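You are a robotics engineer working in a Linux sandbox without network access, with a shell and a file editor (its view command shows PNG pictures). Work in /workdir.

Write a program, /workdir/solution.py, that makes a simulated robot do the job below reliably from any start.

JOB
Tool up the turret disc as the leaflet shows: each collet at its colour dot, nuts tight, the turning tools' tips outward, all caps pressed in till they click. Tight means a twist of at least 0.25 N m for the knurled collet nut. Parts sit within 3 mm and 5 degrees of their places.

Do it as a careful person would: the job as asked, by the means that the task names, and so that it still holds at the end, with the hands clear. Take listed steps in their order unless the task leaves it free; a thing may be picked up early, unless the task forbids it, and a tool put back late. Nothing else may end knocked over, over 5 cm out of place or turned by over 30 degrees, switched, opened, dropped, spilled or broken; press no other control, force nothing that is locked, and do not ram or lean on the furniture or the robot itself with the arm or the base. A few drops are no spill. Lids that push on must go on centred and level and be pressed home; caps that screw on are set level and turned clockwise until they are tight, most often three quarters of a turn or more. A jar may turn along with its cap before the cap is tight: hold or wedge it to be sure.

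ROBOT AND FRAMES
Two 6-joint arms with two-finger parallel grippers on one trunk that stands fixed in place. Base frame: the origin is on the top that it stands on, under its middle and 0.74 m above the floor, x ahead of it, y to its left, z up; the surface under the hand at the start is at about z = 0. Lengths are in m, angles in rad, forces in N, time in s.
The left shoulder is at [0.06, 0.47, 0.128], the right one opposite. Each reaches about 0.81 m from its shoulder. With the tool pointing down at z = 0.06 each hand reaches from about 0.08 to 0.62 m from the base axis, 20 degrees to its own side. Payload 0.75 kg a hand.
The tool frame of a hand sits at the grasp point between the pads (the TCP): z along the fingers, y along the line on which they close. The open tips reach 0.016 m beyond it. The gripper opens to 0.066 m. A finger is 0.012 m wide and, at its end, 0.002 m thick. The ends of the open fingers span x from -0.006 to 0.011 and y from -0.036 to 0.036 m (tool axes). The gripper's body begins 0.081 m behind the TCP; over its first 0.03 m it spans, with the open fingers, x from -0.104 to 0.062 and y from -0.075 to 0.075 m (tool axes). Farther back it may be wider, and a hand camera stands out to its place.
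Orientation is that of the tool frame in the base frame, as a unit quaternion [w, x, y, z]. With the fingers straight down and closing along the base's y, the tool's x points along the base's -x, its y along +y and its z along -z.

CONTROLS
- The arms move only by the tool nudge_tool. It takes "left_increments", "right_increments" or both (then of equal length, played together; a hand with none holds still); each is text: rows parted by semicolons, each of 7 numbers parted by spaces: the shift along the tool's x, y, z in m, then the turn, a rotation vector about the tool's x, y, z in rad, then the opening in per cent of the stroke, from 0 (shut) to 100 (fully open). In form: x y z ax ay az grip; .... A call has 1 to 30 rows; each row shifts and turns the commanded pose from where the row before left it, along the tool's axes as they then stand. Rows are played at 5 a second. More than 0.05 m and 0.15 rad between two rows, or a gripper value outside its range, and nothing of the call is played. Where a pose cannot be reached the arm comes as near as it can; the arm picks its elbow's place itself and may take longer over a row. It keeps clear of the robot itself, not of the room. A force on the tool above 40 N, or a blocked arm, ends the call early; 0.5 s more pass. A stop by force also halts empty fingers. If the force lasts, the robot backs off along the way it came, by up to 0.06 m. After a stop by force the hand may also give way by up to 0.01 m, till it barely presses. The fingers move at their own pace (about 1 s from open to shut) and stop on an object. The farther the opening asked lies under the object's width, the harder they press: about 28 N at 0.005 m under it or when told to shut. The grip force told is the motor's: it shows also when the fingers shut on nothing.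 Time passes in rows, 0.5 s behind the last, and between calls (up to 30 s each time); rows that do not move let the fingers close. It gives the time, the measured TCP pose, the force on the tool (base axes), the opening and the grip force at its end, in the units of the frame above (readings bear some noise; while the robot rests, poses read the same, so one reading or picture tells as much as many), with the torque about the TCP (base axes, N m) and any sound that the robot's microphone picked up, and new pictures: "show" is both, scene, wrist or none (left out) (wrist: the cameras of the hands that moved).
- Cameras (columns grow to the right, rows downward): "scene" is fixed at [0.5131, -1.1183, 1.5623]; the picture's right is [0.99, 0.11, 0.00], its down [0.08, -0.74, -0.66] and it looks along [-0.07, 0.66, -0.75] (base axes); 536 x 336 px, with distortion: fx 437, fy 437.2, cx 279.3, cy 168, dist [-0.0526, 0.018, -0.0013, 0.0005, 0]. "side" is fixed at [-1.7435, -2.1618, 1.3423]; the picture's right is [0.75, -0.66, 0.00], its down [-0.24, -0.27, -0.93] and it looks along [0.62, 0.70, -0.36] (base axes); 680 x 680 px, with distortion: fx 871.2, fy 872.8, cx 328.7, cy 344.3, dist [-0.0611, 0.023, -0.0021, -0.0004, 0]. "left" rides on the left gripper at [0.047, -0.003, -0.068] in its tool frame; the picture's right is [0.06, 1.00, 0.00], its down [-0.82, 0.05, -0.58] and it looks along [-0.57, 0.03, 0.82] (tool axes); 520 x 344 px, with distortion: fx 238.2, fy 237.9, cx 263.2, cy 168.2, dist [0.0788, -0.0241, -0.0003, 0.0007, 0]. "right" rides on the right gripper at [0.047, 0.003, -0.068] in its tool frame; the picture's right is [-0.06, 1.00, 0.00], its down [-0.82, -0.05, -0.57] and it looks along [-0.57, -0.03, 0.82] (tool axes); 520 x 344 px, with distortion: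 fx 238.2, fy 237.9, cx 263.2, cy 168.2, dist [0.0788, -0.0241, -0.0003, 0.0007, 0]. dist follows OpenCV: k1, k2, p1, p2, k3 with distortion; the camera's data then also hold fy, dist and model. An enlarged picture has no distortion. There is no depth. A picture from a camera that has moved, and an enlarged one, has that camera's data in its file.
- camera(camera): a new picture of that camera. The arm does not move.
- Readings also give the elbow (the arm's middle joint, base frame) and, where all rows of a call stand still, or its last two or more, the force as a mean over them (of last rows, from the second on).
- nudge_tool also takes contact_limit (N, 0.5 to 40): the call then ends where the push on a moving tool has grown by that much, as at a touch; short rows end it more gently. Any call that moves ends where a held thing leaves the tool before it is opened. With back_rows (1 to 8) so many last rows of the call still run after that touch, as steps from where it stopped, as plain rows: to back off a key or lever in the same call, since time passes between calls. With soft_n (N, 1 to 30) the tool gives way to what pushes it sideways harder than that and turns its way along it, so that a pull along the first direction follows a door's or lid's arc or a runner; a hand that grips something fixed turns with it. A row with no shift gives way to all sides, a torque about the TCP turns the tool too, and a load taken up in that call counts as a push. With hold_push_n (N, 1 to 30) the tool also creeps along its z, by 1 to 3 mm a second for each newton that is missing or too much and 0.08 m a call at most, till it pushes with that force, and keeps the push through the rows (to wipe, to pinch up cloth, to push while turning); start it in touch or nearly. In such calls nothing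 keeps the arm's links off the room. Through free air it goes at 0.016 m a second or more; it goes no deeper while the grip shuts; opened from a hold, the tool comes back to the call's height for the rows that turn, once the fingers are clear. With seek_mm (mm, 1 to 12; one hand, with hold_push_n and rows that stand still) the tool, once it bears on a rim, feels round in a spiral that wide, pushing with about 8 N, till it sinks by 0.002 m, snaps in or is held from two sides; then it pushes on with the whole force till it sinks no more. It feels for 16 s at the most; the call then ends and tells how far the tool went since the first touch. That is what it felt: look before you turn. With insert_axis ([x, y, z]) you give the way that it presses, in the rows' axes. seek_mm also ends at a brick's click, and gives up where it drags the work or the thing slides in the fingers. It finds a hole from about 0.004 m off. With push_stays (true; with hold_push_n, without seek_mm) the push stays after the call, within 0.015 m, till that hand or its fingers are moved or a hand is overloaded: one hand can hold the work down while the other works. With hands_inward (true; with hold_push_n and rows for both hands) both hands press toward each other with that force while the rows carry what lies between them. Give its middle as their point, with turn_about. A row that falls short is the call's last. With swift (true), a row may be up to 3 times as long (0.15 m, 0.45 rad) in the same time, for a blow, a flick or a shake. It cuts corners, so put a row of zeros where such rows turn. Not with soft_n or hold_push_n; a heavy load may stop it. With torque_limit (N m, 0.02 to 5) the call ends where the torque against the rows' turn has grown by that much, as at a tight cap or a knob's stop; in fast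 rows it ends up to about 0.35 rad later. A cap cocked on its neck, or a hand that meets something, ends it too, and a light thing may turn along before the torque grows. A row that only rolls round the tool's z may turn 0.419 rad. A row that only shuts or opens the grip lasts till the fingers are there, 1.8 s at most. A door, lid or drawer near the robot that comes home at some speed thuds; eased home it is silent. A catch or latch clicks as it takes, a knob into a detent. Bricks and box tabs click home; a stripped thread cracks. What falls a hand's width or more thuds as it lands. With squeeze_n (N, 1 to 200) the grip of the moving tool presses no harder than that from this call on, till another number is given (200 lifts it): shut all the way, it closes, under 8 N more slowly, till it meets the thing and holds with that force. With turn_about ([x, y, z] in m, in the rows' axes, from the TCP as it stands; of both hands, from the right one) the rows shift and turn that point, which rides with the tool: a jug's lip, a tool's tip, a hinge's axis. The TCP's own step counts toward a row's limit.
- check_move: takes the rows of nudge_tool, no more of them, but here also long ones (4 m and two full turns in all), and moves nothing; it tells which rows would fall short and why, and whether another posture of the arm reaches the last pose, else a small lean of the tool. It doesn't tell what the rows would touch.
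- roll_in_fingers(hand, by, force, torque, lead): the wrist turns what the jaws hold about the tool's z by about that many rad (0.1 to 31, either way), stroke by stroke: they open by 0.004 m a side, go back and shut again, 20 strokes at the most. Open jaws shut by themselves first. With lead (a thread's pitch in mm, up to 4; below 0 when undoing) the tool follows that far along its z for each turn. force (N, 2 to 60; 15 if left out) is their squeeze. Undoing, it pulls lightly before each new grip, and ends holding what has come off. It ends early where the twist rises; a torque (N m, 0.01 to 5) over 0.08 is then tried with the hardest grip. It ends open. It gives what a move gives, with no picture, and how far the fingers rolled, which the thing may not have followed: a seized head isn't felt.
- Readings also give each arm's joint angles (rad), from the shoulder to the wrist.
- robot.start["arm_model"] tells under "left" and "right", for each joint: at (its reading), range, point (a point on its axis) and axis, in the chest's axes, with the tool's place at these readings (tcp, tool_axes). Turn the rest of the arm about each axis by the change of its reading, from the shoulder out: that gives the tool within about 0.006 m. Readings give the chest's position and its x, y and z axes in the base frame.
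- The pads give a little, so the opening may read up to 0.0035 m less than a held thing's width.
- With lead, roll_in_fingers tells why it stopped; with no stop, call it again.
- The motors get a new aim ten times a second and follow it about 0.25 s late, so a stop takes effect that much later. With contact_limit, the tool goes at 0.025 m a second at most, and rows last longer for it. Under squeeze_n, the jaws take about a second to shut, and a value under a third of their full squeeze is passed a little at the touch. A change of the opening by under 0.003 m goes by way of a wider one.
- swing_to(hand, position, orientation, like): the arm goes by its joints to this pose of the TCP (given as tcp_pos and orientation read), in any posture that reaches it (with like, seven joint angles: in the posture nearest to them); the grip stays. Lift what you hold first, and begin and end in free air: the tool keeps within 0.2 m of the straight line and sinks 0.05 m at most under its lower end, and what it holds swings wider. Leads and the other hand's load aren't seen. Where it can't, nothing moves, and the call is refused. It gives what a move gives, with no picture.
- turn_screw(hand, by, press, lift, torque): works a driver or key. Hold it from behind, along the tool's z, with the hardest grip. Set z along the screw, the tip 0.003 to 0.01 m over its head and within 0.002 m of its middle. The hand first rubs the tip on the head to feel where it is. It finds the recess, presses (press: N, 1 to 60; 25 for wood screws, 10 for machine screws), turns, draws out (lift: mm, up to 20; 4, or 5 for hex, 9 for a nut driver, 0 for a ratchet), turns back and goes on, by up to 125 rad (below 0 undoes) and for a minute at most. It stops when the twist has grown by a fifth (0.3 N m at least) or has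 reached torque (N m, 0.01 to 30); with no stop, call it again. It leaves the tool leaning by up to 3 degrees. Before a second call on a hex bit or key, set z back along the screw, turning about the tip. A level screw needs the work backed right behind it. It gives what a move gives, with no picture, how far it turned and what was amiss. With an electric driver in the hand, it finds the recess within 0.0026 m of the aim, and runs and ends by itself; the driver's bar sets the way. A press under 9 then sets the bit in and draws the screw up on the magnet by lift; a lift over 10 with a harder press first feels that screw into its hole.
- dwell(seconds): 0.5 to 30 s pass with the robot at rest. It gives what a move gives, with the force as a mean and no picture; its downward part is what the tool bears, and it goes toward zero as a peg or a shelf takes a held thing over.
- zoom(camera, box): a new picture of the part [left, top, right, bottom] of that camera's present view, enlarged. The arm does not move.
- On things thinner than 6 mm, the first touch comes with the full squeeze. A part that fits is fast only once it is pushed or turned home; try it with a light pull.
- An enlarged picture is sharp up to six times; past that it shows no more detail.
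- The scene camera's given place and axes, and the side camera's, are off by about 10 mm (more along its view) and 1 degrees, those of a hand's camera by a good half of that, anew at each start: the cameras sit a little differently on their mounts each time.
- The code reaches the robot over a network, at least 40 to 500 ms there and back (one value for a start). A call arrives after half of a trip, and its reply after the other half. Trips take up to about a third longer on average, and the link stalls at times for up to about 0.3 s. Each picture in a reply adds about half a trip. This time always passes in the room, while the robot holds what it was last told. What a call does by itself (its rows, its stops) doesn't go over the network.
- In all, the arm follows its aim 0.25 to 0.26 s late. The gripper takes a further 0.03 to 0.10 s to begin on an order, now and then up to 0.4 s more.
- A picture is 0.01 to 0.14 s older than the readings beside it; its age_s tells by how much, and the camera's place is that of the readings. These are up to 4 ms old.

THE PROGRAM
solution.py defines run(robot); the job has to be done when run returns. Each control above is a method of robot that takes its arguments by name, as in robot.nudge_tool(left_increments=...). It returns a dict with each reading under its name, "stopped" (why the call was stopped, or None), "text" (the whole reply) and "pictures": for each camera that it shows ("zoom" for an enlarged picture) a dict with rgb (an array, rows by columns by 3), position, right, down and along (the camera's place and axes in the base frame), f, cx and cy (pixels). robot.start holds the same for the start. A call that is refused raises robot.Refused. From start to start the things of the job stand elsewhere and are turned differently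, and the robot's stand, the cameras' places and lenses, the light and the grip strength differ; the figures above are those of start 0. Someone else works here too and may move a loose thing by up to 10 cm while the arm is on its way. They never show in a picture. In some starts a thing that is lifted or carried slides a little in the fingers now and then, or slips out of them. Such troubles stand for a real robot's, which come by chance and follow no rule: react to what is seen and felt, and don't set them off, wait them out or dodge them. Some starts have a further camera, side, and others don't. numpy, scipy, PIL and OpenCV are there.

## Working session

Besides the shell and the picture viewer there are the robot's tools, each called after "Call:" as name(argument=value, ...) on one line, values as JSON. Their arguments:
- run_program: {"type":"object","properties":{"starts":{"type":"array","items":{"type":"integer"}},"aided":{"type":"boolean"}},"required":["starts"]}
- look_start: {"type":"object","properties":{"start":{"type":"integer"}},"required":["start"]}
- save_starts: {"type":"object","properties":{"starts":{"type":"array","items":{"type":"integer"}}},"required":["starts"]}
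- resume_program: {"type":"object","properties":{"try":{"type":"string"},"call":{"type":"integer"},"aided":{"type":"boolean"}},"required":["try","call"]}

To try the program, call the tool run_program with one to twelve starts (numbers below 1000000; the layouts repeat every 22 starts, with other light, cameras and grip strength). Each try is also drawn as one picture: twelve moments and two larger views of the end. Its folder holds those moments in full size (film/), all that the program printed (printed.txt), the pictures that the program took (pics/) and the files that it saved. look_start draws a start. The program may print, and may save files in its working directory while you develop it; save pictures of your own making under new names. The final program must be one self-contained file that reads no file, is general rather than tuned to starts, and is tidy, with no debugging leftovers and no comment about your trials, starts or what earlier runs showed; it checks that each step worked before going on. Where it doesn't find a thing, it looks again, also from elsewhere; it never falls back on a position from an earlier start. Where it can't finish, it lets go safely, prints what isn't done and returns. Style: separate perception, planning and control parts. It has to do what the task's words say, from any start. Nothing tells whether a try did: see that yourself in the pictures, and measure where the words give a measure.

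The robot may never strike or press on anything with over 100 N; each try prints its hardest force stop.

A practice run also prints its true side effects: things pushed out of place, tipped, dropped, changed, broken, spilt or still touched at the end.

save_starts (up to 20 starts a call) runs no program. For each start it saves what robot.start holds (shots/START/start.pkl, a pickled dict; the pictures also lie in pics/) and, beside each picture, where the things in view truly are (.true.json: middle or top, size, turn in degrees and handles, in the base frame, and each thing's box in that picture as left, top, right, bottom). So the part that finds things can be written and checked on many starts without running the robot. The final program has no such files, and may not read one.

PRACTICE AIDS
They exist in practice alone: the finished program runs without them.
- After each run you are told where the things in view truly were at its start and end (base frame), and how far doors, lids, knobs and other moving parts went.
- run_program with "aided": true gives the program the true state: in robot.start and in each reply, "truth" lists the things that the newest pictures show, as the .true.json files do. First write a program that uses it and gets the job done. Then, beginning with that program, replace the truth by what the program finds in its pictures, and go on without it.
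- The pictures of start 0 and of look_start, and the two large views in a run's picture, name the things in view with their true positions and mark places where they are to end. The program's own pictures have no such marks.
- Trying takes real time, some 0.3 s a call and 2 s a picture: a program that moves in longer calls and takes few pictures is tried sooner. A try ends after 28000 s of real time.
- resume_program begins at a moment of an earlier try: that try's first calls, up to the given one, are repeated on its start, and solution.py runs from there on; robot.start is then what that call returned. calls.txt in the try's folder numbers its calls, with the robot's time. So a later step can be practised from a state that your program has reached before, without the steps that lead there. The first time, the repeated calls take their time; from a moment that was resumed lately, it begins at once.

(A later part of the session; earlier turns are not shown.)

```bash
cd /workdir; cat src/m_lookout.py src/n_routes.py tmp/devlog.py tmp/e8.py tmp/e11.py
```

```text
# =============================================================================
# Planning: where to look from
# =============================================================================

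VANTAGE_HEIGHT = 0.31


def vantage(chain, reach, azimuth=0, pitch=0, roll=0):
    """A tool pose well above everything on the table; the angles are in degrees."""
    return (shift(*chain.shoulder[:2]) @ turn(UP, azimuth * DEG) @ shift(reach, 0, VANTAGE_HEIGHT)
            @ turn(Y_AXIS, -pitch * DEG) @ turn(UP, roll * DEG) @ POINTING_DOWN)


@lru_cache(maxsize=None)
def vantages(chain):
    grid = itertools.product((0.15, 0.22, 0.3, 0.38, 0.45, 0.52), range(-105, 106, 15), (-20, -5, 10, 25), range(-90, 91, 45))
    tools = np.array([vantage(chain, *values) for values in grid])
    return tools[(chain.strain(tools) < 2) & (np.abs(tools[:, 1, 3]) < 0.72) & (tools[:, 0, 3] > 0.03)]


def ring_round(spot, radius):
    return spot + np.pad(regular(6, radius), ((0, 0), (0, 1)))


class Lookout:
    """Chooses poses from which a hand's camera shows some places, each time from a new side.

    lens is any view of that camera with open fingers. A place is a few points that are to be seen together.
    stale lists points that were looked from in vain.
    """

    def __init__(self, lens, places, bodies, stale=()):
        self.chain, self.places, self.bodies = lens.chain, np.array(places), bodies
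        self.obstacles = Obstacles(bodies)
        self.tools = vantages(self.chain)
        self.joints = self.chain.joints_for(self.tools)
        cameras = self.tools @ self.chain.true_mount()
        self.eyes = cameras[:, :3, 3]
        spots = (self.places.reshape(-1, 3) - self.eyes[:, None]) @ cameras[:, :3, :3]
        shown = lens.shows(lens.project(spots).reshape(-1, 2), border=14) & (spots[..., 2].ravel() > 0.1)
        offsets = self.places.mean(axis=1) - self.eyes[:, None]
        self.rays = unit(offsets)
        self.merits = (shown.reshape(len(self.tools), len(self.places), -1).all(axis=2) * self.rays[..., 2] ** 2
                       * (0.33 / np.linalg.norm(offsets, axis=-1)) ** 2)
        self.merits /= 1 + np.exp(-np.square((self.eyes[:, None] - np.reshape(stale, (-1, 3))) / 0.06).sum(axis=2)).sum(axis=1)[:, None]
        self.wanted = np.ones(len(self.places))
        self.checked = set()

    def check(self, i):
        self.checked.add(i)
        self.merits[i] *= self.obstacles.clearance(hand_shape(66), self.tools[i]) > 0.025
        for shape, frame in self.bodies:
            back = inverse(frame)
            hidden = shape.hides(apply(back, self.places.reshape(-1, 3)), apply(back, self.eyes[i]))
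            self.merits[i] *= 1 - hidden.reshape(len(self.places), -1).mean(axis=1)

    def next(self, tool):
        """The best pose to look from next, or None."""
        travel = 1 + 0.15 * np.abs(self.joints - self.chain.joints_for(tool)).max(axis=1)
        while True:
            gains = self.merits @ self.wanted / travel
            best = gains.argmax()
            if gains[best] < 0.01:
                return None
            if best in self.checked:
                break
            self.check(best)
        self.seen = self.merits[best].copy()
        self.wanted *= np.exp(-2.5 * self.seen)
        self.merits *= 1 - (self.seen > 0) * np.exp(-np.square(self.rays - self.rays[best]).sum(axis=-1) / 0.12)
        return self.tools[best]
# =============================================================================
# Planning: how a part gets to its place
# =============================================================================

class Route(NamedTuple):
    """The next leg of a part's way: to its "seat", to the "table", or through the "air" to the taker."""
    cost: float
    way: str = ""
    start: Hold = NO_HOLD
    end: Hold = NO_HOLD
    taker: Hold = NO_HOLD


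NO_ROUTE = Route(np.inf)


@lru_cache(maxsize=None)
def meeting_places():
    """Poses, above everything on the disc, at which a part may change hands."""
    turns = [turn(UP, yaw * DEG) @ turn(Y_AXIS, tilt * DEG) @ turn(UP, spin * DEG)
             for yaw in range(0, 360, 30) for tilt in range(0, 181, 30) for spin in range(0, 360, 30)]
    return np.array([shift(x, y, 0.22) @ turned for x in (0.24, 0.34) for y in (-0.06, 0.06) for turned in turns])


def free_spots(world, bodies, chains, count=14):
    """Roomy places on the table that the arms reach easily, and what each costs."""
    inside = cv2.erode(world.on_table.astype(np.uint8), np.ones((25, 25)))[::4, ::4] > 0
    spots = world.grid[::4, ::4][inside]
    room = np.min([shape.distance_to(apply(inverse(frame), spots + UP * height))
                   for shape, frame in bodies for height in (0.01, 0.04)], axis=0)
    costs = 2 * ramp(room, 0.11, 0.045)
    for chain in chains:
        costs += ramp(np.abs(np.linalg.norm((spots - chain.shoulder)[:, :2], axis=1) - 0.4), 0.05, 0.25)
    chosen = []
    for i in np.argsort(costs):
        if len(chosen) < count and room[i] > 0.045 and all(np.linalg.norm(spots[i] - spots[k]) > 0.055 for k in chosen):
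            chosen.append(i)
    return spots[chosen], costs[chosen]


class Router:
    """Finds the best way for one part to its seat: in one grasp if that is easy, else by a change of grasp."""

    EASY = 5.0
    CHANGE = 3.0

    def __init__(self, world, chains, step, thing, target):
        self.world, self.chains, self.step, self.thing, self.target = world, chains, step, thing, target
        self.kind = step.kind
        self.bodies = world.bodies(thing)
        self.obstacles = Obstacles(self.bodies, setbacks=world.setbacks)

    def options(self, chain, grasps, frames, **details):
        return Options(chain, self.obstacles, self.kind, grasps, [self.kind.twins(frame) for frame in frames], **details)

    def at_seat(self, chain, grasps, short=0.0):
        entry = self.step.entry * MM
        return self.options(chain, grasps, [shift(z=short) @ self.target], rise=entry + 0.015 - short, lean=1.2, blind=2,
                            floor=self.target[2, 3] + entry * (self.kind is not NUT))

    @cached_property
    def seats(self):
        return {chain: self.at_seat(chain, grasps_of(self.kind)) for chain in self.chains}

    @cached_property
    def picks(self):
        floor = self.world.ground(self.thing.middle)
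        return [self.options(chain, grasps_of(self.kind), [self.thing.frame], rise=0.04, floor=floor) for chain in self.chains]

    def direct(self, sources):
        routes = []
        for source in sources:
            seat = self.at_seat(source.chain, source.grasps, 3 * MM) if isinstance(source, InHand) else self.seats[source.chain]
            cost, holds = best_grasp([source, seat])
            routes.append(Route(cost, "seat", *holds))
        return cheapest(routes)

    def indirect(self, sources, best):
        """The best route with a change of grasp, or the given one if that is no worse."""
        upright, *other_rests = self.kind.rests
        searches = [lambda source: self.by_air(source)]
        if self.kind.stands:
            searches.insert(0, lambda source: self.by_table(source, upright))
        searches += [lambda source, rest=rest: self.by_table(source, rest) for rest in other_rests]
        for count, search in enumerate(searches):
            if best.cost > self.EASY + 4 * count:
                best = cheapest([best] + [search(source) for source in sources])
        return best

    def on_table(self, stage, rest, frames):
        """The options to put down, or take up, the part in a resting pose with a grasp that suits the stage."""
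        tools = self.kind.twins(rest) @ np.array([grasp.frame for grasp in stage.grasps])[:, None]
        grasps = shortlist(stage, (lowest_point(tools) > 1.2 * MM).any(axis=1))
        return grasps and self.options(stage.chain, grasps, frames, rise=0.03)

    def by_table(self, source, rest, onward=True):
        """Put the part down; with onward, so that an arm can take it from there straight to its seat."""
        routes = [NO_ROUTE]
        rolls = abs(rest[2, 2]) < 0.9 and not self.kind.symmetry
        for seat in self.seats.values() if onward else [source]:
            if np.isinf(seat.bound).all() or np.isinf(source.bound).all():
                continue
            spots, costs = free_spots(self.world, self.bodies, {source.chain, seat.chain})
            headings = self.kind.headings(rest, 30 * DEG)
            frames = [shift(*spot) @ turn(UP, angle) @ rest for spot in spots for angle in headings]
            sides = [self.on_table(stage, rest, frames) for stage in ((source, seat) if onward else (source,))]
            if frames and all(sides):
                cost, (end, *_) = best_place(sides, np.repeat(costs, len(headings)))
                if cost < np.inf:
                    routes.append(Route(cost + self.CHANGE + 3 * rolls, "table", self.start_for(source, end), end))
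        return cheapest(routes)

    @staticmethod
    def start_for(source, hold):
        return source.best(next(i for i, grasp in enumerate(source.grasps) if grasp.frame is hold.grasp.frame))

    def by_air(self, source):
        """Hand the part to the other arm, in a grasp with which that one can seat it."""
        seat = next(options for chain, options in self.seats.items() if chain is not source.chain)
        gives, takes = (np.flatnonzero(np.isfinite(stage.bound[:, 0])) for stage in (source, seat))
        if not len(gives) or not len(takes):
            return NO_ROUTE
        spins = self.kind.twins(np.eye(4), 4)
        give_tools = np.array([source.grasps[i].frame for i in gives])
        take_tools = spins[:, None] @ np.array([seat.grasps[i].frame for i in takes])
        give_costs, take_costs = ((stage.own + stage.bound[:, 0])[some] for stage, some in ((source, gives), (seat, takes)))
        pairs = self.nearness(give_tools, take_tools)
        for _ in range(400):
            spin, a, b = np.unravel_index((pairs + give_costs[:, None] + take_costs).argmin(), pairs.shape)
            if np.isinf(pairs[spin, a, b] + give_costs[a] + take_costs[b]):
                break
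            start, end = source.best(gives[a]), seat.best(takes[b])
            exact = source.own[gives[a]] + start.cost, seat.own[takes[b]] + end.cost
            if exact != (give_costs[a], take_costs[b]):
                give_costs[a], take_costs[b] = exact
                continue
            route = self.meeting(start, end._replace(grasp=end.grasp._replace(frame=take_tools[spin, b])))
            if route.cost < np.inf:
                return route._replace(cost=route.cost + sum(exact) + pairs[spin, a, b] + self.CHANGE + 1)
            alike = [[stage.grasps[i].family == hold.grasp.family for i in some]
                     for stage, some, hold in ((source, gives, start), (seat, takes, end))]
            pairs[spin][np.ix_(*alike)] += 0.4
            pairs[spin, a, b] = np.inf
        return NO_ROUTE

    @staticmethod
    def nearness(gives, takes):
        """A rough cost for how near two hands on one part come to each other."""
        pads = [(tools @ (PAD_X, 0, TIP_Z - 5 * MM, 1))[..., 2].astype(np.float32) for tools in (gives, takes)]
        apart = np.abs(pads[0][:, None] - pads[1][:, None])
        facing, crossed = (gives[:, :3, axis].astype(np.float32) @ takes[..., :3, axis].swapaxes(1, 2).astype(np.float32)
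                           for axis in (2, 1))
        costs = 2 * ramp(facing, -0.5, 0.1) + 2 * ramp(apart, 0.028, 0.012) * (0.3 + 0.7 * crossed ** 2)
        return np.where((facing > 0.2) | ((apart < 0.013) & (np.abs(crossed) > 0.5)), np.inf, costs)

    def meeting(self, giver, taker):
        """The route by which one hold's hand passes the part to the other's, if they leave each other room."""
        room = ROOMY
        for mover, stayer in ((giver, taker), (taker, giver)):
            still = Obstacles([(hand_shape(round(stayer.grasp.width)), stayer.grasp.frame)], table=False)
            room = min(room, still.clearance_along(hand_at(mover.grasp.width + 12), way_in(mover.grasp.frame)))
        if room < 4 * MM:
            return NO_ROUTE
        frames = meeting_places() @ shift(*-self.kind.shape.middle)
        sides = [Options(hold.chain, self.obstacles, self.kind, [hold.grasp._replace(cost=0.0)], frames[:, None], lean=0.1)
                 for hold in (giver, taker)]
        wrists = [(frames @ hold.grasp.frame @ (0, 0, -hold.chain.hand, 1))[:, 1] for hold in (giver, taker)]
        apart = (wrists[0] - wrists[1]) * np.sign(giver.chain.shoulder[1])
        cost, holds = best_place(sides, np.where(apart > 0.2, ramp(apart, 0.3, 0.2), np.inf))
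        if cost == np.inf:
            return NO_ROUTE
        end, taking = (hold._replace(opening=min(66, hold.grasp.width + 12)) for hold in holds)
        return Route(cost + ramp(room, 10 * MM, 4 * MM), "air", giver, end, taking)

    def aside(self, sources):
        """Put the part down in a roomier place, upright if that can be done."""
        routes = [self.by_table(source, rest, onward=False) for rest in self.kind.free_rests for source in sources]
        return cheapest(routes)
import pickle, time, traceback, base64, zlib, os
np.set_printoptions(precision=1, suppress=True, linewidth=200)
LOG=[]; CALLS=[0]; STATES={}; START={}
KINDS={k.name:k for k in [DISC,PLATE,RACK,LEAFLET,MAST,ARM_BASE,*PARTS]}
_call=Link.call
def _logged(self, control, **a):
    r=_call(self, control, **a); CALLS[0]+=1
    LOG.append((CALLS[0],control,a,{k:v for k,v in r.items() if k!='pictures'},{k:{n:x for n,x in p.items() if n!='rgb'} for k,p in r.get('pictures',{}).items()}))
    return r
Link.call=_logged
FITS=[]
def checkpoint(crew,tag=''):
    th=crew.world.things
    STATES[CALLS[0]]=dict(tag=tag,things=[(t.kind.name,{k:(th.index(v) if isinstance(v,Thing) else v) for k,v in vars(t).items() if k not in('kind','shape')}) for t in th],on_table=crew.world.on_table.copy(),
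       arms=[dict(errors=a.chain.errors.copy(),gains=a.chain.camera_gains,lead=a.lead.copy(),opening=a.opening,held=th.index(a.held) if a.held else None,grip=a.grip,grasp=a.grasp and tuple(a.grasp._replace(family=()))) for a in crew.arms],reply={k:v for k,v in crew.link.reply.items() if k!='pictures'})
def savelog(name='log.pkl'): pickle.dump(dict(start=START,log=LOG,states=STATES,fits=FITS),open(name,'wb'))
class _Start:
    def __init__(s,start): s.start=start
def make_crew(robot):
    if 'RESUME' not in globals():
        START.update(robot.start); START['pictures']={k:dict(p,rgb=np.zeros_like(p['rgb'])) for k,p in robot.start['pictures'].items() if k in('left','right')}
        return Crew(robot),False
    start,n,S=pickle.loads(zlib.decompress(base64.b64decode(RESUME))); START.update(start); CALLS[0]=n
    crew=Crew(_Start(start)); crew.link.robot=robot; crew.link.reply={**start,**S['reply'],**robot.start}; crew.lowest=TRAVEL_HEIGHT
    crew.world.things=th=[Thing(KINDS[n],d['frame']) for n,d in S['things']]; crew.world.on_table=S['on_table']
    for t,(n,d) in zip(th,S['things']):
        vars(t).update(d)
    for a,d in zip(crew.arms,S['arms']):
        a.chain.errors=d['errors']; a.chain.camera_gains=d['gains']; a.chain.calibrated=True; a.lens.relocate(); a.lead=d['lead']; a.opening=d['opening']; a.grip=d['grip']; a.grasp=d.get('grasp') and Grasp(*d['grasp']); a.held=None if d['held'] is None else th[d['held']]
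    return crew,True
def note(view,things,tag):
    im=view.rgb[:,:,::-1].copy()
    for k,(shape,F) in enumerate(things):
        _,px,_,_=outline_in(view,shape,inverse(view.frame)@F)
        for u,v in px: cv2.circle(im,(int(round(u)),int(round(v))),0,[(0,0,255),(0,255,255),(255,0,255)][k%3],-1)
    cv2.imwrite('n%04d_%s.png'%(CALLS[0],tag),im)
def said(r): return ' / '.join(l for l in r['text'].split('\n') if not l.startswith(('left_','right_','chest','t:','left joints','right joints')))

def mm(v): return np.round(np.asarray(v)/MM,1)
def tw(T): v=untwist(T); return np.r_[v[:3]/MM,v[3:]/DEG].round(1)
def say(*a): print('[%d]'%CALLS[0],*a)
def desc(h):
    if h.chain is None: return '-'
    G=h.grasp.frame; return '%s p%d h%.0f w%d c%.1f o%d'%(h.chain.side[0],angle_between(G[:3,2],-UP)/DEG*(1 if G[2,0]>=0 else -1),apply(G,(PAD_X,0,TIP_Z))[2]*1000,h.grasp.width,h.cost,h.opening)
def hook(owner,name):
    def deco(f):
        old=getattr(owner,name) if owner else globals()[name]
        new=lambda *a,**k: f(old,*a,**k)
        if owner: setattr(owner,name,staticmethod(new) if isinstance(vars(owner)[name],staticmethod) else new)
        else: globals()[name]=new
    return deco
@hook(None,'sight_resting')
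def _(old,world,view,thing):
    sc,F=old(world,view,thing); note(view,[(thing.shape,F)],'pre'); FITS.append((CALLS[0],'pre',F,thing.kind.name)); say(' pre %.2f'%sc,mm(apply(F,thing.shape.middle)-thing.middle)); return sc,F
@hook(None,'sight_held')
def _(old,view,tool,shape,grip,*a,**k):
    f=old(view,tool,shape,grip,*a,**k); g=inverse(tool)@f.frame; note(view,[(shape,f.frame)],'held')
    FITS.append((CALLS[0],'held',f.frame)); say(' held %.2f/%d'%(f.support,f.seen),mm(apply(g,shape.middle)-apply(grip,shape.middle)),rotvec(g[:3,:3]@grip[:3,:3].T)/DEG); return f
@hook(None,'sight_fixed')
def _(old,world,view,thing,frame):
    f=old(world,view,thing,frame); note(view,[(thing.shape,f.frame)]+[(t.shape,t.frame) for t in world.things if t.frame[2,3]>.06 and t.kind in PARTS and not t.fitted],'seat')
    say(' seat %s %.2f/%d'%(thing.kind.name,f.support,f.seen),mm(apply(f.frame,thing.shape.middle)-apply(frame,thing.shape.middle))); return f
@hook(None,'sight_offered')
def _(old,view,thing,*a):
    f=old(view,thing,*a); note(view,[(thing.shape,f.frame)],'offer'); say(' offer %.2f/%d'%(f.support,f.seen),mm(apply(f.frame,thing.shape.middle)-thing.middle)); return f
@hook(Handler,'pick')
def _(old,s,thing,hold): say('pick',thing.kind.name,mm(thing.middle),'up %.1f'%thing.frame[2,2],desc(hold)); return old(s,thing,hold)
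@hook(Handler,'grab')
def _(old,s,arm,thing,grasp):
    old(s,arm,thing,grasp); say(' grabbed gap %.1f'%arm.gap,tw(inverse(thing.frame@grasp.frame)@arm.tool))
@hook(Handler,'set_down')
def _(old,s,hold): checkpoint(s.crew,'set'); say('set down',mm(hold.frame[:3,3]),'up %.1f'%hold.frame[2,2],desc(hold)); return old(s,hold)
@hook(Handler,'hand_over')
def _(old,s,a,b): checkpoint(s.crew,'over'); say('hand over',mm(a.frame[:3,3]),desc(a),'|',desc(b)); return old(s,a,b)
@hook(Fitter,'insert')
def _(old,s,hold): checkpoint(s.crew,'ins'); say('insert',s.step,desc(hold)); return old(s,hold)
@hook(Fitter,'tighten')
def _(old,s,nut): checkpoint(s.crew,'screw'); return old(s,nut)
@hook(Job,'do')
def _(old,s,step):
    checkpoint(s.crew,'%s %d'%(step.kind.name,step.number)); savelog(); return old(s,step)
class Abort(BaseException): pass
BUDGET=[1600,12]; TROUBLES=[]
@hook(Job,'recover')
def _(old,s,trouble):
    TROUBLES.append(trouble); checkpoint(s.crew,'trouble')
    if len(TROUBLES)>BUDGET[1]: raise Abort()
    return old(s,trouble)
@hook(Link,'call')
def _(old,s,control,**a):
    if len(LOG)>BUDGET[0]: raise Abort()
    r=old(s,control,**a)
    if r.get('heard') or r.get('stopped'): say('   ',r.get('heard') or '',(r.get('stopped') or '')[:70])
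    return r
TRACE=[]
@hook(Arm,'move')
def _(old,s,*a,**k):
    r=old(s,*a,**k)
    if s.held: TRACE.append((s.held.frame.copy(),s.lag.copy()))
    return r
@hook(Fitter,'lower')
def _(old,s,arm,probe):
    del TRACE[:]; ok=old(s,arm,probe); T=s.error@s.place; ax=np.array([np.cross(arm.tool[:3,1],UP),arm.tool[:3,1],UP])
    rows=['%.1f,%.1f,%.0f'%tuple(ax@(F-T)[:3,3]/MM)+('(%.0f)'%(-l[2]/MM) if l[2]<-MM else '') for F,l in TRACE if (F-T)[2,3]<(s.step.entry+6)*MM]
    say(' lower',ok,' '.join(rows)); return ok
@hook(Fitter,'sight_seat')
def _(old,s,arm): s.error=old(s,arm); return s.error
@hook(None,'sight_seated')
def _(old,world,views,thing,place,heights):
    f,h=old(world,views,thing,place,heights); note(views[0],[(thing.shape,f.frame)],'done'); FITS.append((CALLS[0],'done',f.frame,thing.kind.name))
    say(' done %.2f/%d h%.1f'%(f.support,f.seen,h),mm(apply(f.frame,thing.shape.middle)-apply(place,thing.shape.middle))[:2],'tilt %.1f'%(angle_between(f.frame[:3,2],UP)/DEG)); return f,h
def zt(arm): return np.array(arm.link.reply[arm.side+'_wrist_torque'])[2]
@hook(Arm,'move')
def _(old,s,*a,**k):
    h=heading(s.tool); r=old(s,*a,**k)
    if 'torque_limit' in k: say('  stroke %.0f tz %.2f'%(wrap(heading(s.tool)-h)/DEG,zt(s)),s.force,'gap %.1f'%s.gap,mm(s.tool[:3,3]),'%.0f'%r['t'])
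    return r
MODE=[0]
@hook(Fitter,'tighten')
def _(old,F,nut):
    crew=F.crew; mode=MODE[0]; MODE[0]+=1
    arm,tools=old(F,nut); say('first stop',len(tools),said(crew.link.reply))
    arm.rest(3); say('rest %.2f'%zt(arm))
    if mode:
        arm.set_opening(NUT_OPENING); arm.rest(2); say('open %.2f'%zt(arm)); arm.move([tools[2],tools[0]],straight=True); arm.settle(tools[0],tries=3); say('back %.2f'%zt(arm)); arm.set_opening(0); say('shut %.2f'%zt(arm)); h=heading(arm.tool)
        if mode==1:
            for k in range(14):
                r=arm.send([np.r_[0,0,0,0,0,.05],np.zeros(6)]); say('   cmd %.2f turned %.1f tz %.2f'%(.05*(k+1),wrap(heading(arm.tool)-h)/DEG,zt(arm)),arm.force,'gap %.1f'%arm.gap)
                if abs(zt(arm))>.8: break
        else:
            r=arm.send([np.r_[0,0,0,0,0,.04]]*20,torque_limit=.4); say('   turned %.1f tz %.2f'%(wrap(heading(arm.tool)-h)/DEG,zt(arm)),said(r)); arm.rest(3); say('rest %.2f'%zt(arm))
    arm.lead[:]=0; F.handler.let_go(arm,NUT_OPENING); F.inspect(arm,nut,0)
def run(robot):
    crew,resumed=make_crew(robot); job=Job(crew); W=crew.world
    try:
        if not resumed:
            job.scout.survey(); say('missing',[k.name for k in job.scout.missing(PARTS)],crew.link.reply['t'])
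        for step in STEPS[sum(t.fitted for t in W.things):]: job.do(step)
        checkpoint(crew,'end')
        for arm in crew.arms: crew.park(arm)
    except (Exception,Abort): traceback.print_exc()
    savelog()
def nudge(arm,offset):
    ch=arm.chain; command=ch.links(ch.joints_for(arm.reading)+arm.lead)[2]
    goal=ch.joints_for(shift(*offset)@command)
    arm.send([np.r_[offset@command[:3,:3],0,0,0]])
    arm.lead=goal-ch.joints_for(arm.reading)
def push(arm):
    ch=arm.chain; q=ch.joints_for(arm.reading)
    return (ch.links(q+arm.lead)[2]-ch.links(q+np.clip(arm.lead,-arm.PLAY,arm.PLAY))[2])[:3,3]
def wls(arm,want,tiltw):
    ch=arm.chain; q=ch.joints_for(arm.reading); P,A,T=ch.links(q)
    J=np.vstack([np.cross(A,T[:3,3]-P).T,A.T]); W=np.diag([1,1,.35,tiltw,tiltw,tiltw])/MM
    best=(np.inf,)
    for free in itertools.product((0,1),repeat=5):
        m=np.r_[free,1]>0; d=np.zeros(6); d[m]=np.linalg.lstsq(W@J[:,m],W@want,rcond=None)[0]
        slack=np.maximum(0,arm.PLAY*.8-np.sign(d)*arm.lead)*m
        c=np.sum((W@(J@d-want))**2)+np.sum((W@J*(slack*.2+.0006*m))[:3]**2)
        if c<best[0]: best=(c,d,slack)
    _,d,slack=best; goal=q+arm.lead+d+np.sign(d)*slack
    arm.send([untwist(inverse(ch.links(q+arm.lead)[2])@ch.links(goal)[2])]); arm.lead=goal-ch.joints_for(arm.reading)
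OUT=[]
def descend(arm,T,var):
    n0=CALLS[0]; rows=[]; ch=arm.chain
    if var=='A':
        arm.glide(shift(z=.009)@T,-UP,give=.02); arm.settle(shift(z=.004)@T,across=.5*MM,along=2*MM,tries=5); arm.move([shift(z=-.001)@T],straight=True,speed=.07); rows.append((T-arm.tool)[:3,3])
    else:
        for k in range(16):
            e=(T-arm.tool)[:3,3]; h=-e[2]; lat=e*(1,1,0); rows.append(e)
            if h<0.3*MM: break
            step=min(5*MM,h+MM)
            if np.linalg.norm(lat)>.7*MM and k<12: step=np.clip(h-4*MM,.5*MM,5*MM)
            if var=='E':
                wls(arm,np.r_[lat-UP*step,rotvec(T[:3,:3]@arm.tool[:3,:3].T)],.04); continue
            q=ch.joints_for(arm.reading); wrist=ch.links(q)[0][3]-ch.shoulder; t=unit(np.cross(UP,wrist)); r=np.hypot(*wrist[:2]); rad=np.cross(t,UP)
            et,er=lat@t,lat@rad
            if abs(et)<.4*MM: et=0
            elif var in 'CD': et+=np.sign(et)*max(0,.002-np.sign(et)*arm.lead[0])*r
            if var=='D': er*=.7
            nudge(arm,t*et+rad*er-UP*step)
    rows.append(push(arm))
    OUT.append((var,CALLS[0]-n0,np.array(rows),T,arm.tool))
def run(robot):
    crew,_=make_crew(robot); arm=crew.arms[0]; ch=arm.chain; rng=np.random.default_rng(int(robot.start['left_tcp_pos'][0]*1e4))
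    for trial in range(10):
        while True:
            lean=rng.choice([0,0,10,25,40])*DEG; az=rng.uniform(0,6.28)
            T=shift(z=-.15)@vantage(ch,rng.uniform(.25,.55),rng.uniform(-50,-25),0,rng.uniform(-60,60))
            T=pose(T[:3,3],rot(np.array([np.cos(az),np.sin(az),0])*lean)@T[:3,:3])
            if ch.strain(T)<1.5 and ch.strain(shift(z=.06)@T)<2: break
        for var in 'ABCDE':
            away=shift(*rng.uniform(-.03,.03,2),.06)@T
            if not np.isfinite(ch.strain(away)): away=shift(z=.05)@T
            arm.move([away,shift(z=.018)@T]); descend(arm,T,var)
    pickle.dump(OUT,open('out.pkl','wb')); savelog()
```

```bash
cd /workdir; cat src/b_kinematics.py src/d_catalogue.py src/j_tracking.py
```

```text
# =============================================================================
# Geometry: the arms
# =============================================================================

class Chain:
    """One arm's kinematics, and the calibration that turns readings into true poses."""

    # Joint offsets, joint sag per N m, then the camera's shift and turn on its mount.
    ERROR_SPREAD = np.array([1 * DEG, 0.5 * DEG, 0.5 * DEG, 3 * DEG, 2 * DEG, 3 * DEG]
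                            + [0.001 * DEG, 0.05 * DEG, 0.1 * DEG, 0.3 * DEG, 0.3 * DEG, 0.3 * DEG]
                            + [4 * MM, 4 * MM, 8 * MM, 0.5 * DEG, 0.5 * DEG, 0.5 * DEG])

    def __init__(self, start, side):
        model = start["arm_model"][side]
        joints = [0, 1, 3, 4, 5, 6]
        points = np.array(model["point"])[joints] + start["chest position"]
        mirror = math.copysign(1, model["axis"][0][2])
        self.side = side
        self.signs = np.array([mirror, 1, 1, mirror, 1, mirror])
        self.limits = np.sort(np.array(model["range"])[joints] * self.signs[:, None], axis=1)
        self.shoulder = points[1]
        self.upper = np.linalg.norm(points[2] - points[1])
        self.fore = np.linalg.norm(points[4] - points[2])
        self.hand = np.linalg.norm(np.add(model["tcp"], start["chest position"]) - points[4])
        elbow = points[2] - points[1]
        outward = rot(UP * mirror * model["at"][0]) @ X_AXIS
        self.crank = math.atan2(elbow @ outward, elbow[2]) - model["at"][1]
        self.mount = inverse(self.read_tool(start)) @ View(start["pictures"][side]).frame
        self.errors = np.zeros(len(self.ERROR_SPREAD))
        self.calibrated = False
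        self.camera_gains = np.ones(3, np.float32)

    def read_tool(self, reply):
        w, x, y, z = reply[self.side + "_orientation"]
        return pose(reply[self.side + "_tcp_pos"], Rotation.from_quat([x, y, z, w]).as_matrix())

    def read_joints(self, reply):
        return np.delete(reply[self.side + "_joint angles"], 2) * self.signs

    def links(self, q):
        """A point on each joint's axis, the axes, and the tool's pose."""
        yawed = rot(UP * q[0])
        elbow = self.shoulder + yawed @ rot(Y_AXIS * (q[1] + self.crank))[:, 2] * self.upper
        fore = yawed @ rot(Y_AXIS * (q[1] + q[2]))
        wrist = elbow + fore[:, 2] * self.fore
        rolled = fore @ rot(UP * q[3])
        tool = rolled @ rot(Y_AXIS * q[4]) @ rot(UP * q[5])
        points = np.array([self.shoulder, self.shoulder, elbow, wrist, wrist, wrist])
        axes = np.array([UP, yawed[:, 1], yawed[:, 1], fore[:, 2], rolled[:, 1], tool[:, 2]])
        return points, axes, pose(wrist + tool[:, 2] * self.hand, tool)

    def stretch(self, tools):
        """How far the wrist is from the shoulder, as a share of the straight arm."""
        wrists = tools[..., :3, 3] - tools[..., :3, 2] * self.hand - self.shoulder
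        return np.linalg.norm(wrists, axis=-1) / (self.upper + self.fore)

    def joints_for(self, tools):
        """Joint angles for one or many poses, elbow up and wrist unflipped; the nearest if out of reach."""
        x, y, z = np.moveaxis(tools[..., :3, 3] - tools[..., :3, 2] * self.hand - self.shoulder, -1, 0)
        span = np.clip(self.stretch(tools), 0.02, 1 - 1e-6) * (self.upper + self.fore)
        slope = np.arctan2(np.hypot(x, y), z)
        upper = slope - np.arccos((span ** 2 + self.upper ** 2 - self.fore ** 2) / (2 * span * self.upper))
        fore = slope + np.arccos((span ** 2 + self.fore ** 2 - self.upper ** 2) / (2 * span * self.fore))
        yaw = np.arctan2(y, x)
        across = np.stack([-np.sin(yaw), np.cos(yaw), 0 * yaw], axis=-1)
        along = np.stack([np.cos(yaw) * np.sin(fore), np.sin(yaw) * np.sin(fore), np.cos(fore)], axis=-1)
        wrist = np.stack([np.cross(across, along), across, along], axis=-2) @ tools[..., :3, :3]
        return np.stack([yaw, upper - self.crank, fore - upper + self.crank,
                         np.arctan2(wrist[..., 1, 2], wrist[..., 0, 2]), np.arccos(np.clip(wrist[..., 2, 2], -1, 1)),
                         np.arctan2(wrist[..., 2, 1], -wrist[..., 2, 0])], axis=-1)

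    def strain(self, tools):
        """How awkward each pose is for the arm; infinite where it should not go."""
        q, stretch = self.joints_for(tools), self.stretch(tools)
        inside = ((q > self.limits[:, 0] + 0.12) & (q < self.limits[:, 1] - 0.12)).all(axis=-1)
        possible = inside & (stretch < 0.98) & (q[..., 4] > 14 * DEG) & (np.abs(q[..., 0]) < 2.2)
        cost = (ramp(stretch, 0.91, 0.98) * 2 + ramp(q[..., 4], 40 * DEG, 14 * DEG) * 2
                + ramp(np.abs(q[..., 3]), 0.8, 2.9) * 2 + ramp(np.abs(q[..., 5]), 0.5, 2.9) * 0.6)
        return np.where(possible, cost, np.inf)

    def correction(self, q, errors):
        """The motion, in the base frame, from the pose that is read to the true one."""
        points, axes, tool = self.links(q)
        shoulder, elbow, wrist = points[1:4]
        centres = np.array([shoulder, 0.4 * shoulder + 0.6 * elbow, 0.65 * elbow + 0.35 * wrist,
                            0.15 * elbow + 0.85 * wrist, 0.75 * wrist + 0.25 * tool[:3, 3],
                            apply(tool, (-0.01, 0, -0.09))])
        weights = np.array([0, 7.7, 3.1, 4.0, 2.0, 6.4])
        carried = np.cumsum(weights[::-1])[::-1, None]
        moments = np.cumsum((centres * weights[:, None])[::-1], axis=0)[::-1] - points * carried
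        torques = moments[:, 0] * axes[:, 1] - moments[:, 1] * axes[:, 0]
        motion = np.eye(4)
        for point, axis, angle in zip(points, axes, errors[:6] + errors[6:12] * torques):
            turned = rot(axis * angle)
            motion = motion @ pose(point - turned @ point, turned)
        return motion

    def true_tool(self, read, q):
        return self.correction(q, self.errors) @ read

    def true_mount(self, errors=None):
        return self.mount @ twist((self.errors if errors is None else errors)[12:])

    def true_camera(self, read, q, errors=None):
        errors = self.errors if errors is None else errors
        return self.correction(q, errors) @ read @ twist(errors[12:])

    def reading_for(self, true):
        """The pose that must be read for the tool to be truly at the given one."""
        read = true
        for _ in range(3):
            read = inverse(self.correction(self.joints_for(read), self.errors)) @ true
        return read
# =============================================================================
# The job's things (sizes in millimetres, each part from its foot up)
# =============================================================================

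HUB_HEIGHT = 8.5
DISC_LEVEL = 59.8
COLLET_STATIONS = {"red": 2, "yellow": 4, "green": 7}


def station(number, radius=101.7, height=0.0):
    """A station's place on the disc's face, with x pointing outward."""
    return turn(UP, (number - 1) * 45 * DEG) @ shift(radius * MM, 0, height * MM)


def dot(colour):
    return station(COLLET_STATIONS[colour], 46, HUB_HEIGHT)


def disc_shape():
    shape = Shape(4.0).in_colour("grey").prism(regular(8, 133.2), -40, 0, foot=0)
    shape.prism(regular(8, 78), 0, HUB_HEIGHT, foot=0).circle(21, HUB_HEIGHT)
    shape.spacing = 2.5
    for number in range(1, 9):
        shape.circle(10.2, 0, station(number)[:2, 3] / MM)
    for colour in COLLET_STATIONS:
        shape.circle(8.6, HUB_HEIGHT, dot(colour)[:2, 3] / MM, weight=2)
    return shape


def plate_shape():
    shape = Shape(4.0).in_colour("white").prism(rectangle(78.6, 118.9), -36.5, 0, foot=0.3)
    for centre in itertools.product((-42.1, 42.1), (-82.2, 0, 82.2)):
        shape.circle(10.5, 0, centre)
    return shape


def leaflet_shape():
    shape, face = Shape(8.0).in_colour("white"), (-260, 0, 143)
    corners = np.array([(0, -210, 0), (0, 210, 0), (143, 210, 260), (143, -210, 260)])
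    for a, b in zip(corners, np.roll(corners, -1, axis=0)):
        shape.line(a, b, face, face)
    return shape.solid([*corners, (195, -210, 0), (195, 210, 0)])


def mast_shape():
    shape = Shape(6.0).in_colour("grey").lathe([(52, 0), (52, 45)]).in_colour("black").lathe([(45, 45), (34, 115)])
    return shape.solid([(x + back, y, z) for back, z, size in ((0, 100, 22), (-190, 700, 60)) for x, y in regular(8, size)])


def arm_base_shape():
    shape = Shape(5.0).in_colour("black").prism(regular(8, 100), 0, 8).lathe([(66, 8), (63, 80)])
    return shape.lathe([(52, 80), (45, 150)]).box((-185, -60), (-55, 55), (0, 62))


PAD_X = 3.0 * MM
TIP_Z = 16.0 * MM
PAD = shift(PAD_X, 0, TIP_Z - 5 * MM)


@lru_cache(maxsize=None)
def finger_shape(gap):
    """Both fingers in the tool's frame; the edges are those that the camera sees of open ones."""
    shape = Shape(2.0).in_colour("black")
    tip = [(8.1, 0, 16), (8.1, 1.7, 16), (-1.7, 0, 16), (-1.7, 1.7, 16)]
    middle = [(18.9, 3, -29), (18.9, 15.2, -29), (-9.5, 0, -29), (-9.5, 14, -29)]
    root = [(26, 4, -68), (26, 21, -68), (-16, 0, -68), (-16, 21, -68)]
    for side in (1, -1):
        a, b, c = ((np.array(ring) + (0, gap / 2, 0)) * (1, side, 1) for ring in (tip, middle, root))
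        shape.line(a[1], b[1], -UP, -UP).line(a[2], b[2], -UP, -UP)
        shape.line(a[0], a[2], -UP, -UP, 4).line(a[0], a[1], -UP, -UP, 4)
        shape.solid([*a, *b]).solid([*b, *c])
    return shape


@lru_cache(maxsize=None)
def hand_shape(gap):
    """The room that the whole hand takes, a little more than it looks."""
    shape = Shape(5.0).box((-26, 33), (-79, 79), (-109, -66)).box((20, 66), (-22, 22), (-100, -61))
    shape.box((-119, -50), (-31, 31), (-146, -84)).box((-60, 39), (-39, 39), (-235, -95))
    shape.spacing = 2.0
    rings = [((8.1, -2), 1.7, 16), ((22, -25), 27, -45), ((26, -26), 30, -68)]
    for side in (1, -1):
        shape.solid([(x, side * (gap / 2 + y), z) for xs, thickness, z in rings for x in xs for y in (0, thickness)])
    return shape


def cap_shape(colour, stem, neck, head, top, bevel):
    shape = Shape(2.0).in_colour(colour).lathe([(stem, 0), (stem, neck)])
    return shape.lathe([(head, neck), (head, top - bevel), (head - bevel, top)])


def holder_shape(colour):
    shape = Shape(2.5).lathe([(9, 0), (9, 32)], weight=0.5)
    return shape.in_colour(colour).prism(rectangle(23, 23, 2.5), 32, 50)


def collet_shape(colour, mouth):
    shape = Shape(1.5).lathe([(9.5, 0), (12.5, 23.8)], weight=0.5)
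    return shape.in_colour(colour).lathe([(12.5, 23.8), (12.5, 33.2), (11.55, 35)]).circle(mouth, 35)


def drill_shape(colour, radius, length, point):
    shape = Shape(2.0).in_colour(colour).lathe([(radius, 0), (radius, length - point)])
    return shape.solid([(x, y, length - point) for x, y in regular(8, radius * 0.9)] + [(0, 0, length)])


def nut_shape():
    shape = Shape(2.0).in_colour("black").lathe([(20.5, 0), (20.5, 25.1), (19.7, 26)])
    return shape.circle(9.2, 26).circle(16, 0, faces=((0, -1), (0, -1)))


def turning_tool_shape(colour, insert):
    shape = Shape(1.5).in_colour(colour).box((-6, 6), (-6, 6), (0, 66)).box((0, 13.5), (-6, 6), (54, 66))
    corners = np.array([(-6, 0, 0), (6, 0, 0), (6, 0, 54), (13.5, 0, 54), (13.5, 0, 66), (-6, 0, 66)])
    faces, side = [-UP, X_AXIS, -UP, X_AXIS, UP, -X_AXIS], 6 * Y_AXIS
    for i, (a, b) in enumerate(zip(corners, np.roll(corners, -1, axis=0))):
        shape.line(a + side, b + side, faces[i], side).line(a - side, b - side, faces[i], -side)
        shape.line(a - side, a + side, faces[i - 1], faces[i])
    return shape.in_colour("gold").prism(insert, 66, 70).circle(1.9, 70, (11.7, 0), weight=0.5)


class Band(NamedTuple):
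    """A stretch of a part's axis that the fingers can take: round, or flat on `sides` sides."""
    bottom: float
    top: float
    width: float
    sides: int = 0
    cost: float = 0.0


class Kind:
    """A sort of thing.

    symmetry is how often it looks the same in a turn about its axis (0: always).
    rests lists the (tilt, spin) in degrees at which it can lie on a level surface.
    """

    def __init__(self, name, shape, colour, symmetry, rests=((0, 0),), bands=(), level=None):
        self.name, self.shape, self.colour, self.symmetry, self.bands = name, shape, colour, symmetry, bands
        self.rests = []
        for tilt, spin in rests:
            tipped = turn(Y_AXIS, tilt * DEG) @ turn(UP, spin * DEG)
            x, y, _ = apply(tipped, shape.middle)
            height = -apply(tipped, shape.corners)[:, 2].min() if level is None else level
            self.rests.append(shift(-x, -y, height) @ tipped)
        self.level = self.rests[0][2, 3]
        self.stands = np.ptp(shape.corners[shape.corners[:, 2] < MM, 0]) > 15 * MM or len(rests) == 1
        self.free_rests = self.rests if self.stands else self.rests[1:]

    def twins(self, frame, round_count=24):
        """The poses that look the same as the given one."""
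        count = self.symmetry or round_count
        return np.array([frame @ turn(UP, 2 * math.pi * k / count) for k in range(count)])

    def headings(self, rest, step):
        """The turns about the vertical that give different looks to a resting pose."""
        upright = abs(rest[2, 2]) > 0.99
        if upright and not self.symmetry:
            return [0.0]
        return np.arange(0, 2 * math.pi / (self.symmetry if upright else 1) - 1e-6, step)


def tilts(*angles):
    return [(angle, 0) for angle in angles]


DISC = Kind("disc", disc_shape(), "grey", 1, level=DISC_LEVEL * MM)
PLATE = Kind("plate", plate_shape(), "white", 2)
RACK = Kind("rack", Shape(3.0).in_colour("white").prism(rectangle(60.1, 117.9), -29, 0, foot=0.3), "white", 2)
LEAFLET = Kind("leaflet", leaflet_shape(), "white", 1)
MAST = Kind("mast", mast_shape(), "black", 1)
ARM_BASE = Kind("arm base", arm_base_shape(), "black", 1)

BLUE_CAP = Kind("blue cap", cap_shape("blue", 8.8, 13.5, 16, 24.1, 1.55), "blue", 0,
                tilts(0, 62.6, 90, 180), [Band(13.5, 22.5, 32), Band(0, 13.5, 18, cost=1)])
ORANGE_CAP = Kind("orange cap", cap_shape("orange", 19.9, 10.4, 26, 22.8, 2.1), "orange", 0,
                  tilts(0, 60, 90, 180), [Band(10.4, 21, 52), Band(0, 10.4, 39.8, cost=1)])
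CAPS = (BLUE_CAP, ORANGE_CAP)
FLANGE, SHANK = Band(32, 50, 46, 4), Band(0, 32, 18, cost=3)
COLLET_HOLDER = Kind("collet holder", holder_shape("steel").lathe([(16, 50), (16, 73), (15.1, 74)]).circle(13, 74),
                     "steel", 4,
                     tilts(0, 66.4, 90, 108, 180), [FLANGE, Band(50, 73, 32, cost=1.5), SHANK])
TURNING_HOLDER = Kind("turning holder", holder_shape("black").prism(rectangle(16, 16), 50, 74).outline(rectangle(7.2, 7.2), 74),
                      "black", 4, tilts(0, 66.4, 90, 106, 180), [FLANGE, Band(50, 74, 32, 4), SHANK])
COLLETS = {colour: Kind(colour + " collet", collet_shape(colour, mouth), colour, 0, tilts(0, 86, 180),
                        [Band(22, 34, 25), Band(0, 20, 22.5, cost=2)])
           for colour, mouth in (("red", 5.2), ("yellow", 6.2), ("green", 7.2))}
SPOT_DRILL = Kind("spot drill", drill_shape("gold", 4, 66, 4), "gold", 0, tilts(0, 90), [Band(0, 62, 8)])
TWIST_DRILL = Kind("twist drill", drill_shape("black", 5, 76, 3), "black", 0, tilts(0, 90), [Band(0, 73, 10)])
REAMER = Kind("reamer", drill_shape("steel", 6, 74, 1), "steel", 0, tilts(0, 90), [Band(0, 73, 12)])
NUT = Kind("nut", nut_shape(), "black", 0, tilts(0, 90, 180), [Band(0, 25, 41.5)])
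NUT_OPENING = 54
NUT_LEAD = 1.7
TOOL_RESTS = [(0, 0), (90, 90), (90, -90), (90, 180), (76, 0)]
TOOL_BANDS = [Band(0, 65, 12, 4)]
FACING_TOOL = Kind("facing tool", turning_tool_shape("black", [(23.1, 0), (12, 5.7), (1.9, 0), (12, -5.7)]), "black", 1,
                   TOOL_RESTS, TOOL_BANDS)
THREADING_TOOL = Kind("threading tool", turning_tool_shape("steel", [(21.5, 0), (7.2, 5.9), (7.2, -5.9)]), "steel", 1,
                      TOOL_RESTS, TOOL_BANDS)

# The rack has one row of holes for the collets and one for the tools: where a thing's foot is in each.
RACK_ROWS = [(tuple(COLLETS.values()), [shift(-33 * MM, y * MM, -9 * MM) for y in (-75, 0, 75)]),
             ((SPOT_DRILL, TWIST_DRILL, REAMER, FACING_TOOL, THREADING_TOOL),
              [shift(32.5 * MM, y * MM, -25 * MM) for y in (-96, -48, 0, 48, 96)])]
RACKED = [kind for row, _ in RACK_ROWS for kind in row]


class Step(NamedTuple):
    """One part's fitting: its station (0: the middle), and its foot's height above the disc there.

    entry is how far it is let in, and proud how much of that is left when its own weight has done its part.
    """
    kind: Kind
    number: int
    height: float
    entry: float
    proud: float = 0.0
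    seat: Kind = DISC

    @property
    def place(self):
        return station(self.number, height=self.height) if self.number else shift(z=self.height * MM)

    def __str__(self):
        return f"the {self.kind.name} " + (f"at station {self.number}" if self.number else "in the middle")


DRILLS = {"green": REAMER, "yellow": TWIST_DRILL, "red": SPOT_DRILL}
STEPS = ([Step(ORANGE_CAP, 0, 0, 8.5, 2)]
         + [Step(BLUE_CAP, number, -11, 11, 2) for number in (3, 6, 8)]
         + [Step(COLLET_HOLDER, number, -32, 32) for number in (4, 2, 7)]
         + [Step(TURNING_HOLDER, number, -32, 32) for number in (5, 1)]
         + [Step(COLLETS[colour], COLLET_STATIONS[colour], 18.4, 24, 0, COLLET_HOLDER) for colour in COLLETS]
         + [Step(DRILLS[colour], COLLET_STATIONS[colour], 18, 35.4, 0, COLLETS[colour]) for colour in COLLETS]
         + [Step(NUT, number, 31, 66, 5.5, COLLET_HOLDER) for number in (7, 4, 2)]
         + [Step(FACING_TOOL, 1, 18, 24, 0, TURNING_HOLDER), Step(THREADING_TOOL, 5, 18, 24, 0, TURNING_HOLDER)])
PARTS = [step.kind for step in STEPS]
# =============================================================================
# Perception: keeping track of a part in close views
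# =============================================================================

def sight_resting(world, view, thing):
    """The (score, pose) of a thing that should still be about where it was."""
    spread = [4 * MM, 4 * MM, 0.4 * MM, 0.5 * DEG, 0.5 * DEG, 5 * DEG]
    search = Search(world, [view], thing)
    guesses = [thing.frame, search.slide(thing.shape, thing.frame, [view], 8 * MM)[1]]
    return search.judge(thing.kind, guesses, [view], (4, 3, 2, 1, 0.7), spread)


def between_fingers(grip, grasp):
    """The part's pose in the tool as shut fingers allow it: it can only slide and pivot between them."""
    return twist(untwist(grip @ grasp.frame) * (1, 0, 1, 0, 1, 0)) @ inverse(grasp.frame)


def sight_held(view, tool, shape, grip, others=()):
    """Fit a held part, allowing that it has slid or pivoted between the fingers."""
    def fit(x, z, angle, reaches=(2, 1.4, 1, 0.7, 0.5)):
        slid = shift(x * MM, 0, z * MM) @ PAD @ turn(Y_AXIS, angle * DEG) @ inverse(PAD)
        return fit_pose(shape, tool @ slid @ grip, [view], np.array(reaches) * MM,
                        [1.5 * MM, 0.4 * MM, 1.5 * MM, 0.5 * DEG, 2 * DEG, 0.7 * DEG], tool[:3, :3], others)

    best = max((fit(x, z, 0) for x, z in ((0, 0), (1.5, 0), (-1.5, 0), (0, 2), (0, -2))), key=lambda found: found.support)
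    down = -tool[2, [0, 2]]
    far = itertools.product((0, 4, 8, -4), (0, 7, -7, 15, -15, 25, -25)) if best.support < 0.5 else ((4, 0), (8, 0))
    other = max((fit(*down * depth, angle, (3, 2, 1.4, 1, 0.7, 0.5)) for depth, angle in far), key=lambda found: found.support)
    return other if other.support > 1.15 * best.support else best


def sight_seated(world, views, thing, place, heights):
    """Fit a part that is on its seat's axis, starting from each of some heights above its place; the best (fit, height)."""
    fits = [fit_pose(thing.shape, shift(z=height * MM) @ place, views, np.array([2.5, 2, 1.4, 1, 0.7]) * MM,
                     [0.6 * MM, 0.6 * MM, 1.5 * MM, DEG, DEG, 2 * DEG], others=world.bodies(thing)) for height in heights]
    best = max(fits, key=lambda fit: fit.support * (1.15 if fit is fits[0] else 1))
    return best, (apply(best.frame, thing.shape.middle) - apply(place, thing.shape.middle))[2] / MM


def sight_fixed(world, view, thing, frame):
    """Fit a thing on the disc, or the disc itself, for the small error of the arm's present posture."""
    return fit_pose(thing.shape, frame, [view], np.array([3, 2, 1.5, 1, 0.7]) * MM,
                    [1.5 * MM, 1.5 * MM, MM, 0.25 * DEG, 0.25 * DEG, 0.3 * DEG], others=world.bodies(thing))


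def sight_offered(view, thing, hand, tool):
    """Fit a part that the other hand holds out."""
    return fit_pose(thing.shape, thing.frame, [view], np.array([5, 4, 3, 2, 1.4, 1, 0.7]) * MM,
                    [2 * MM] * 3 + [1 * DEG] * 3, others=[(hand, tool)])
```

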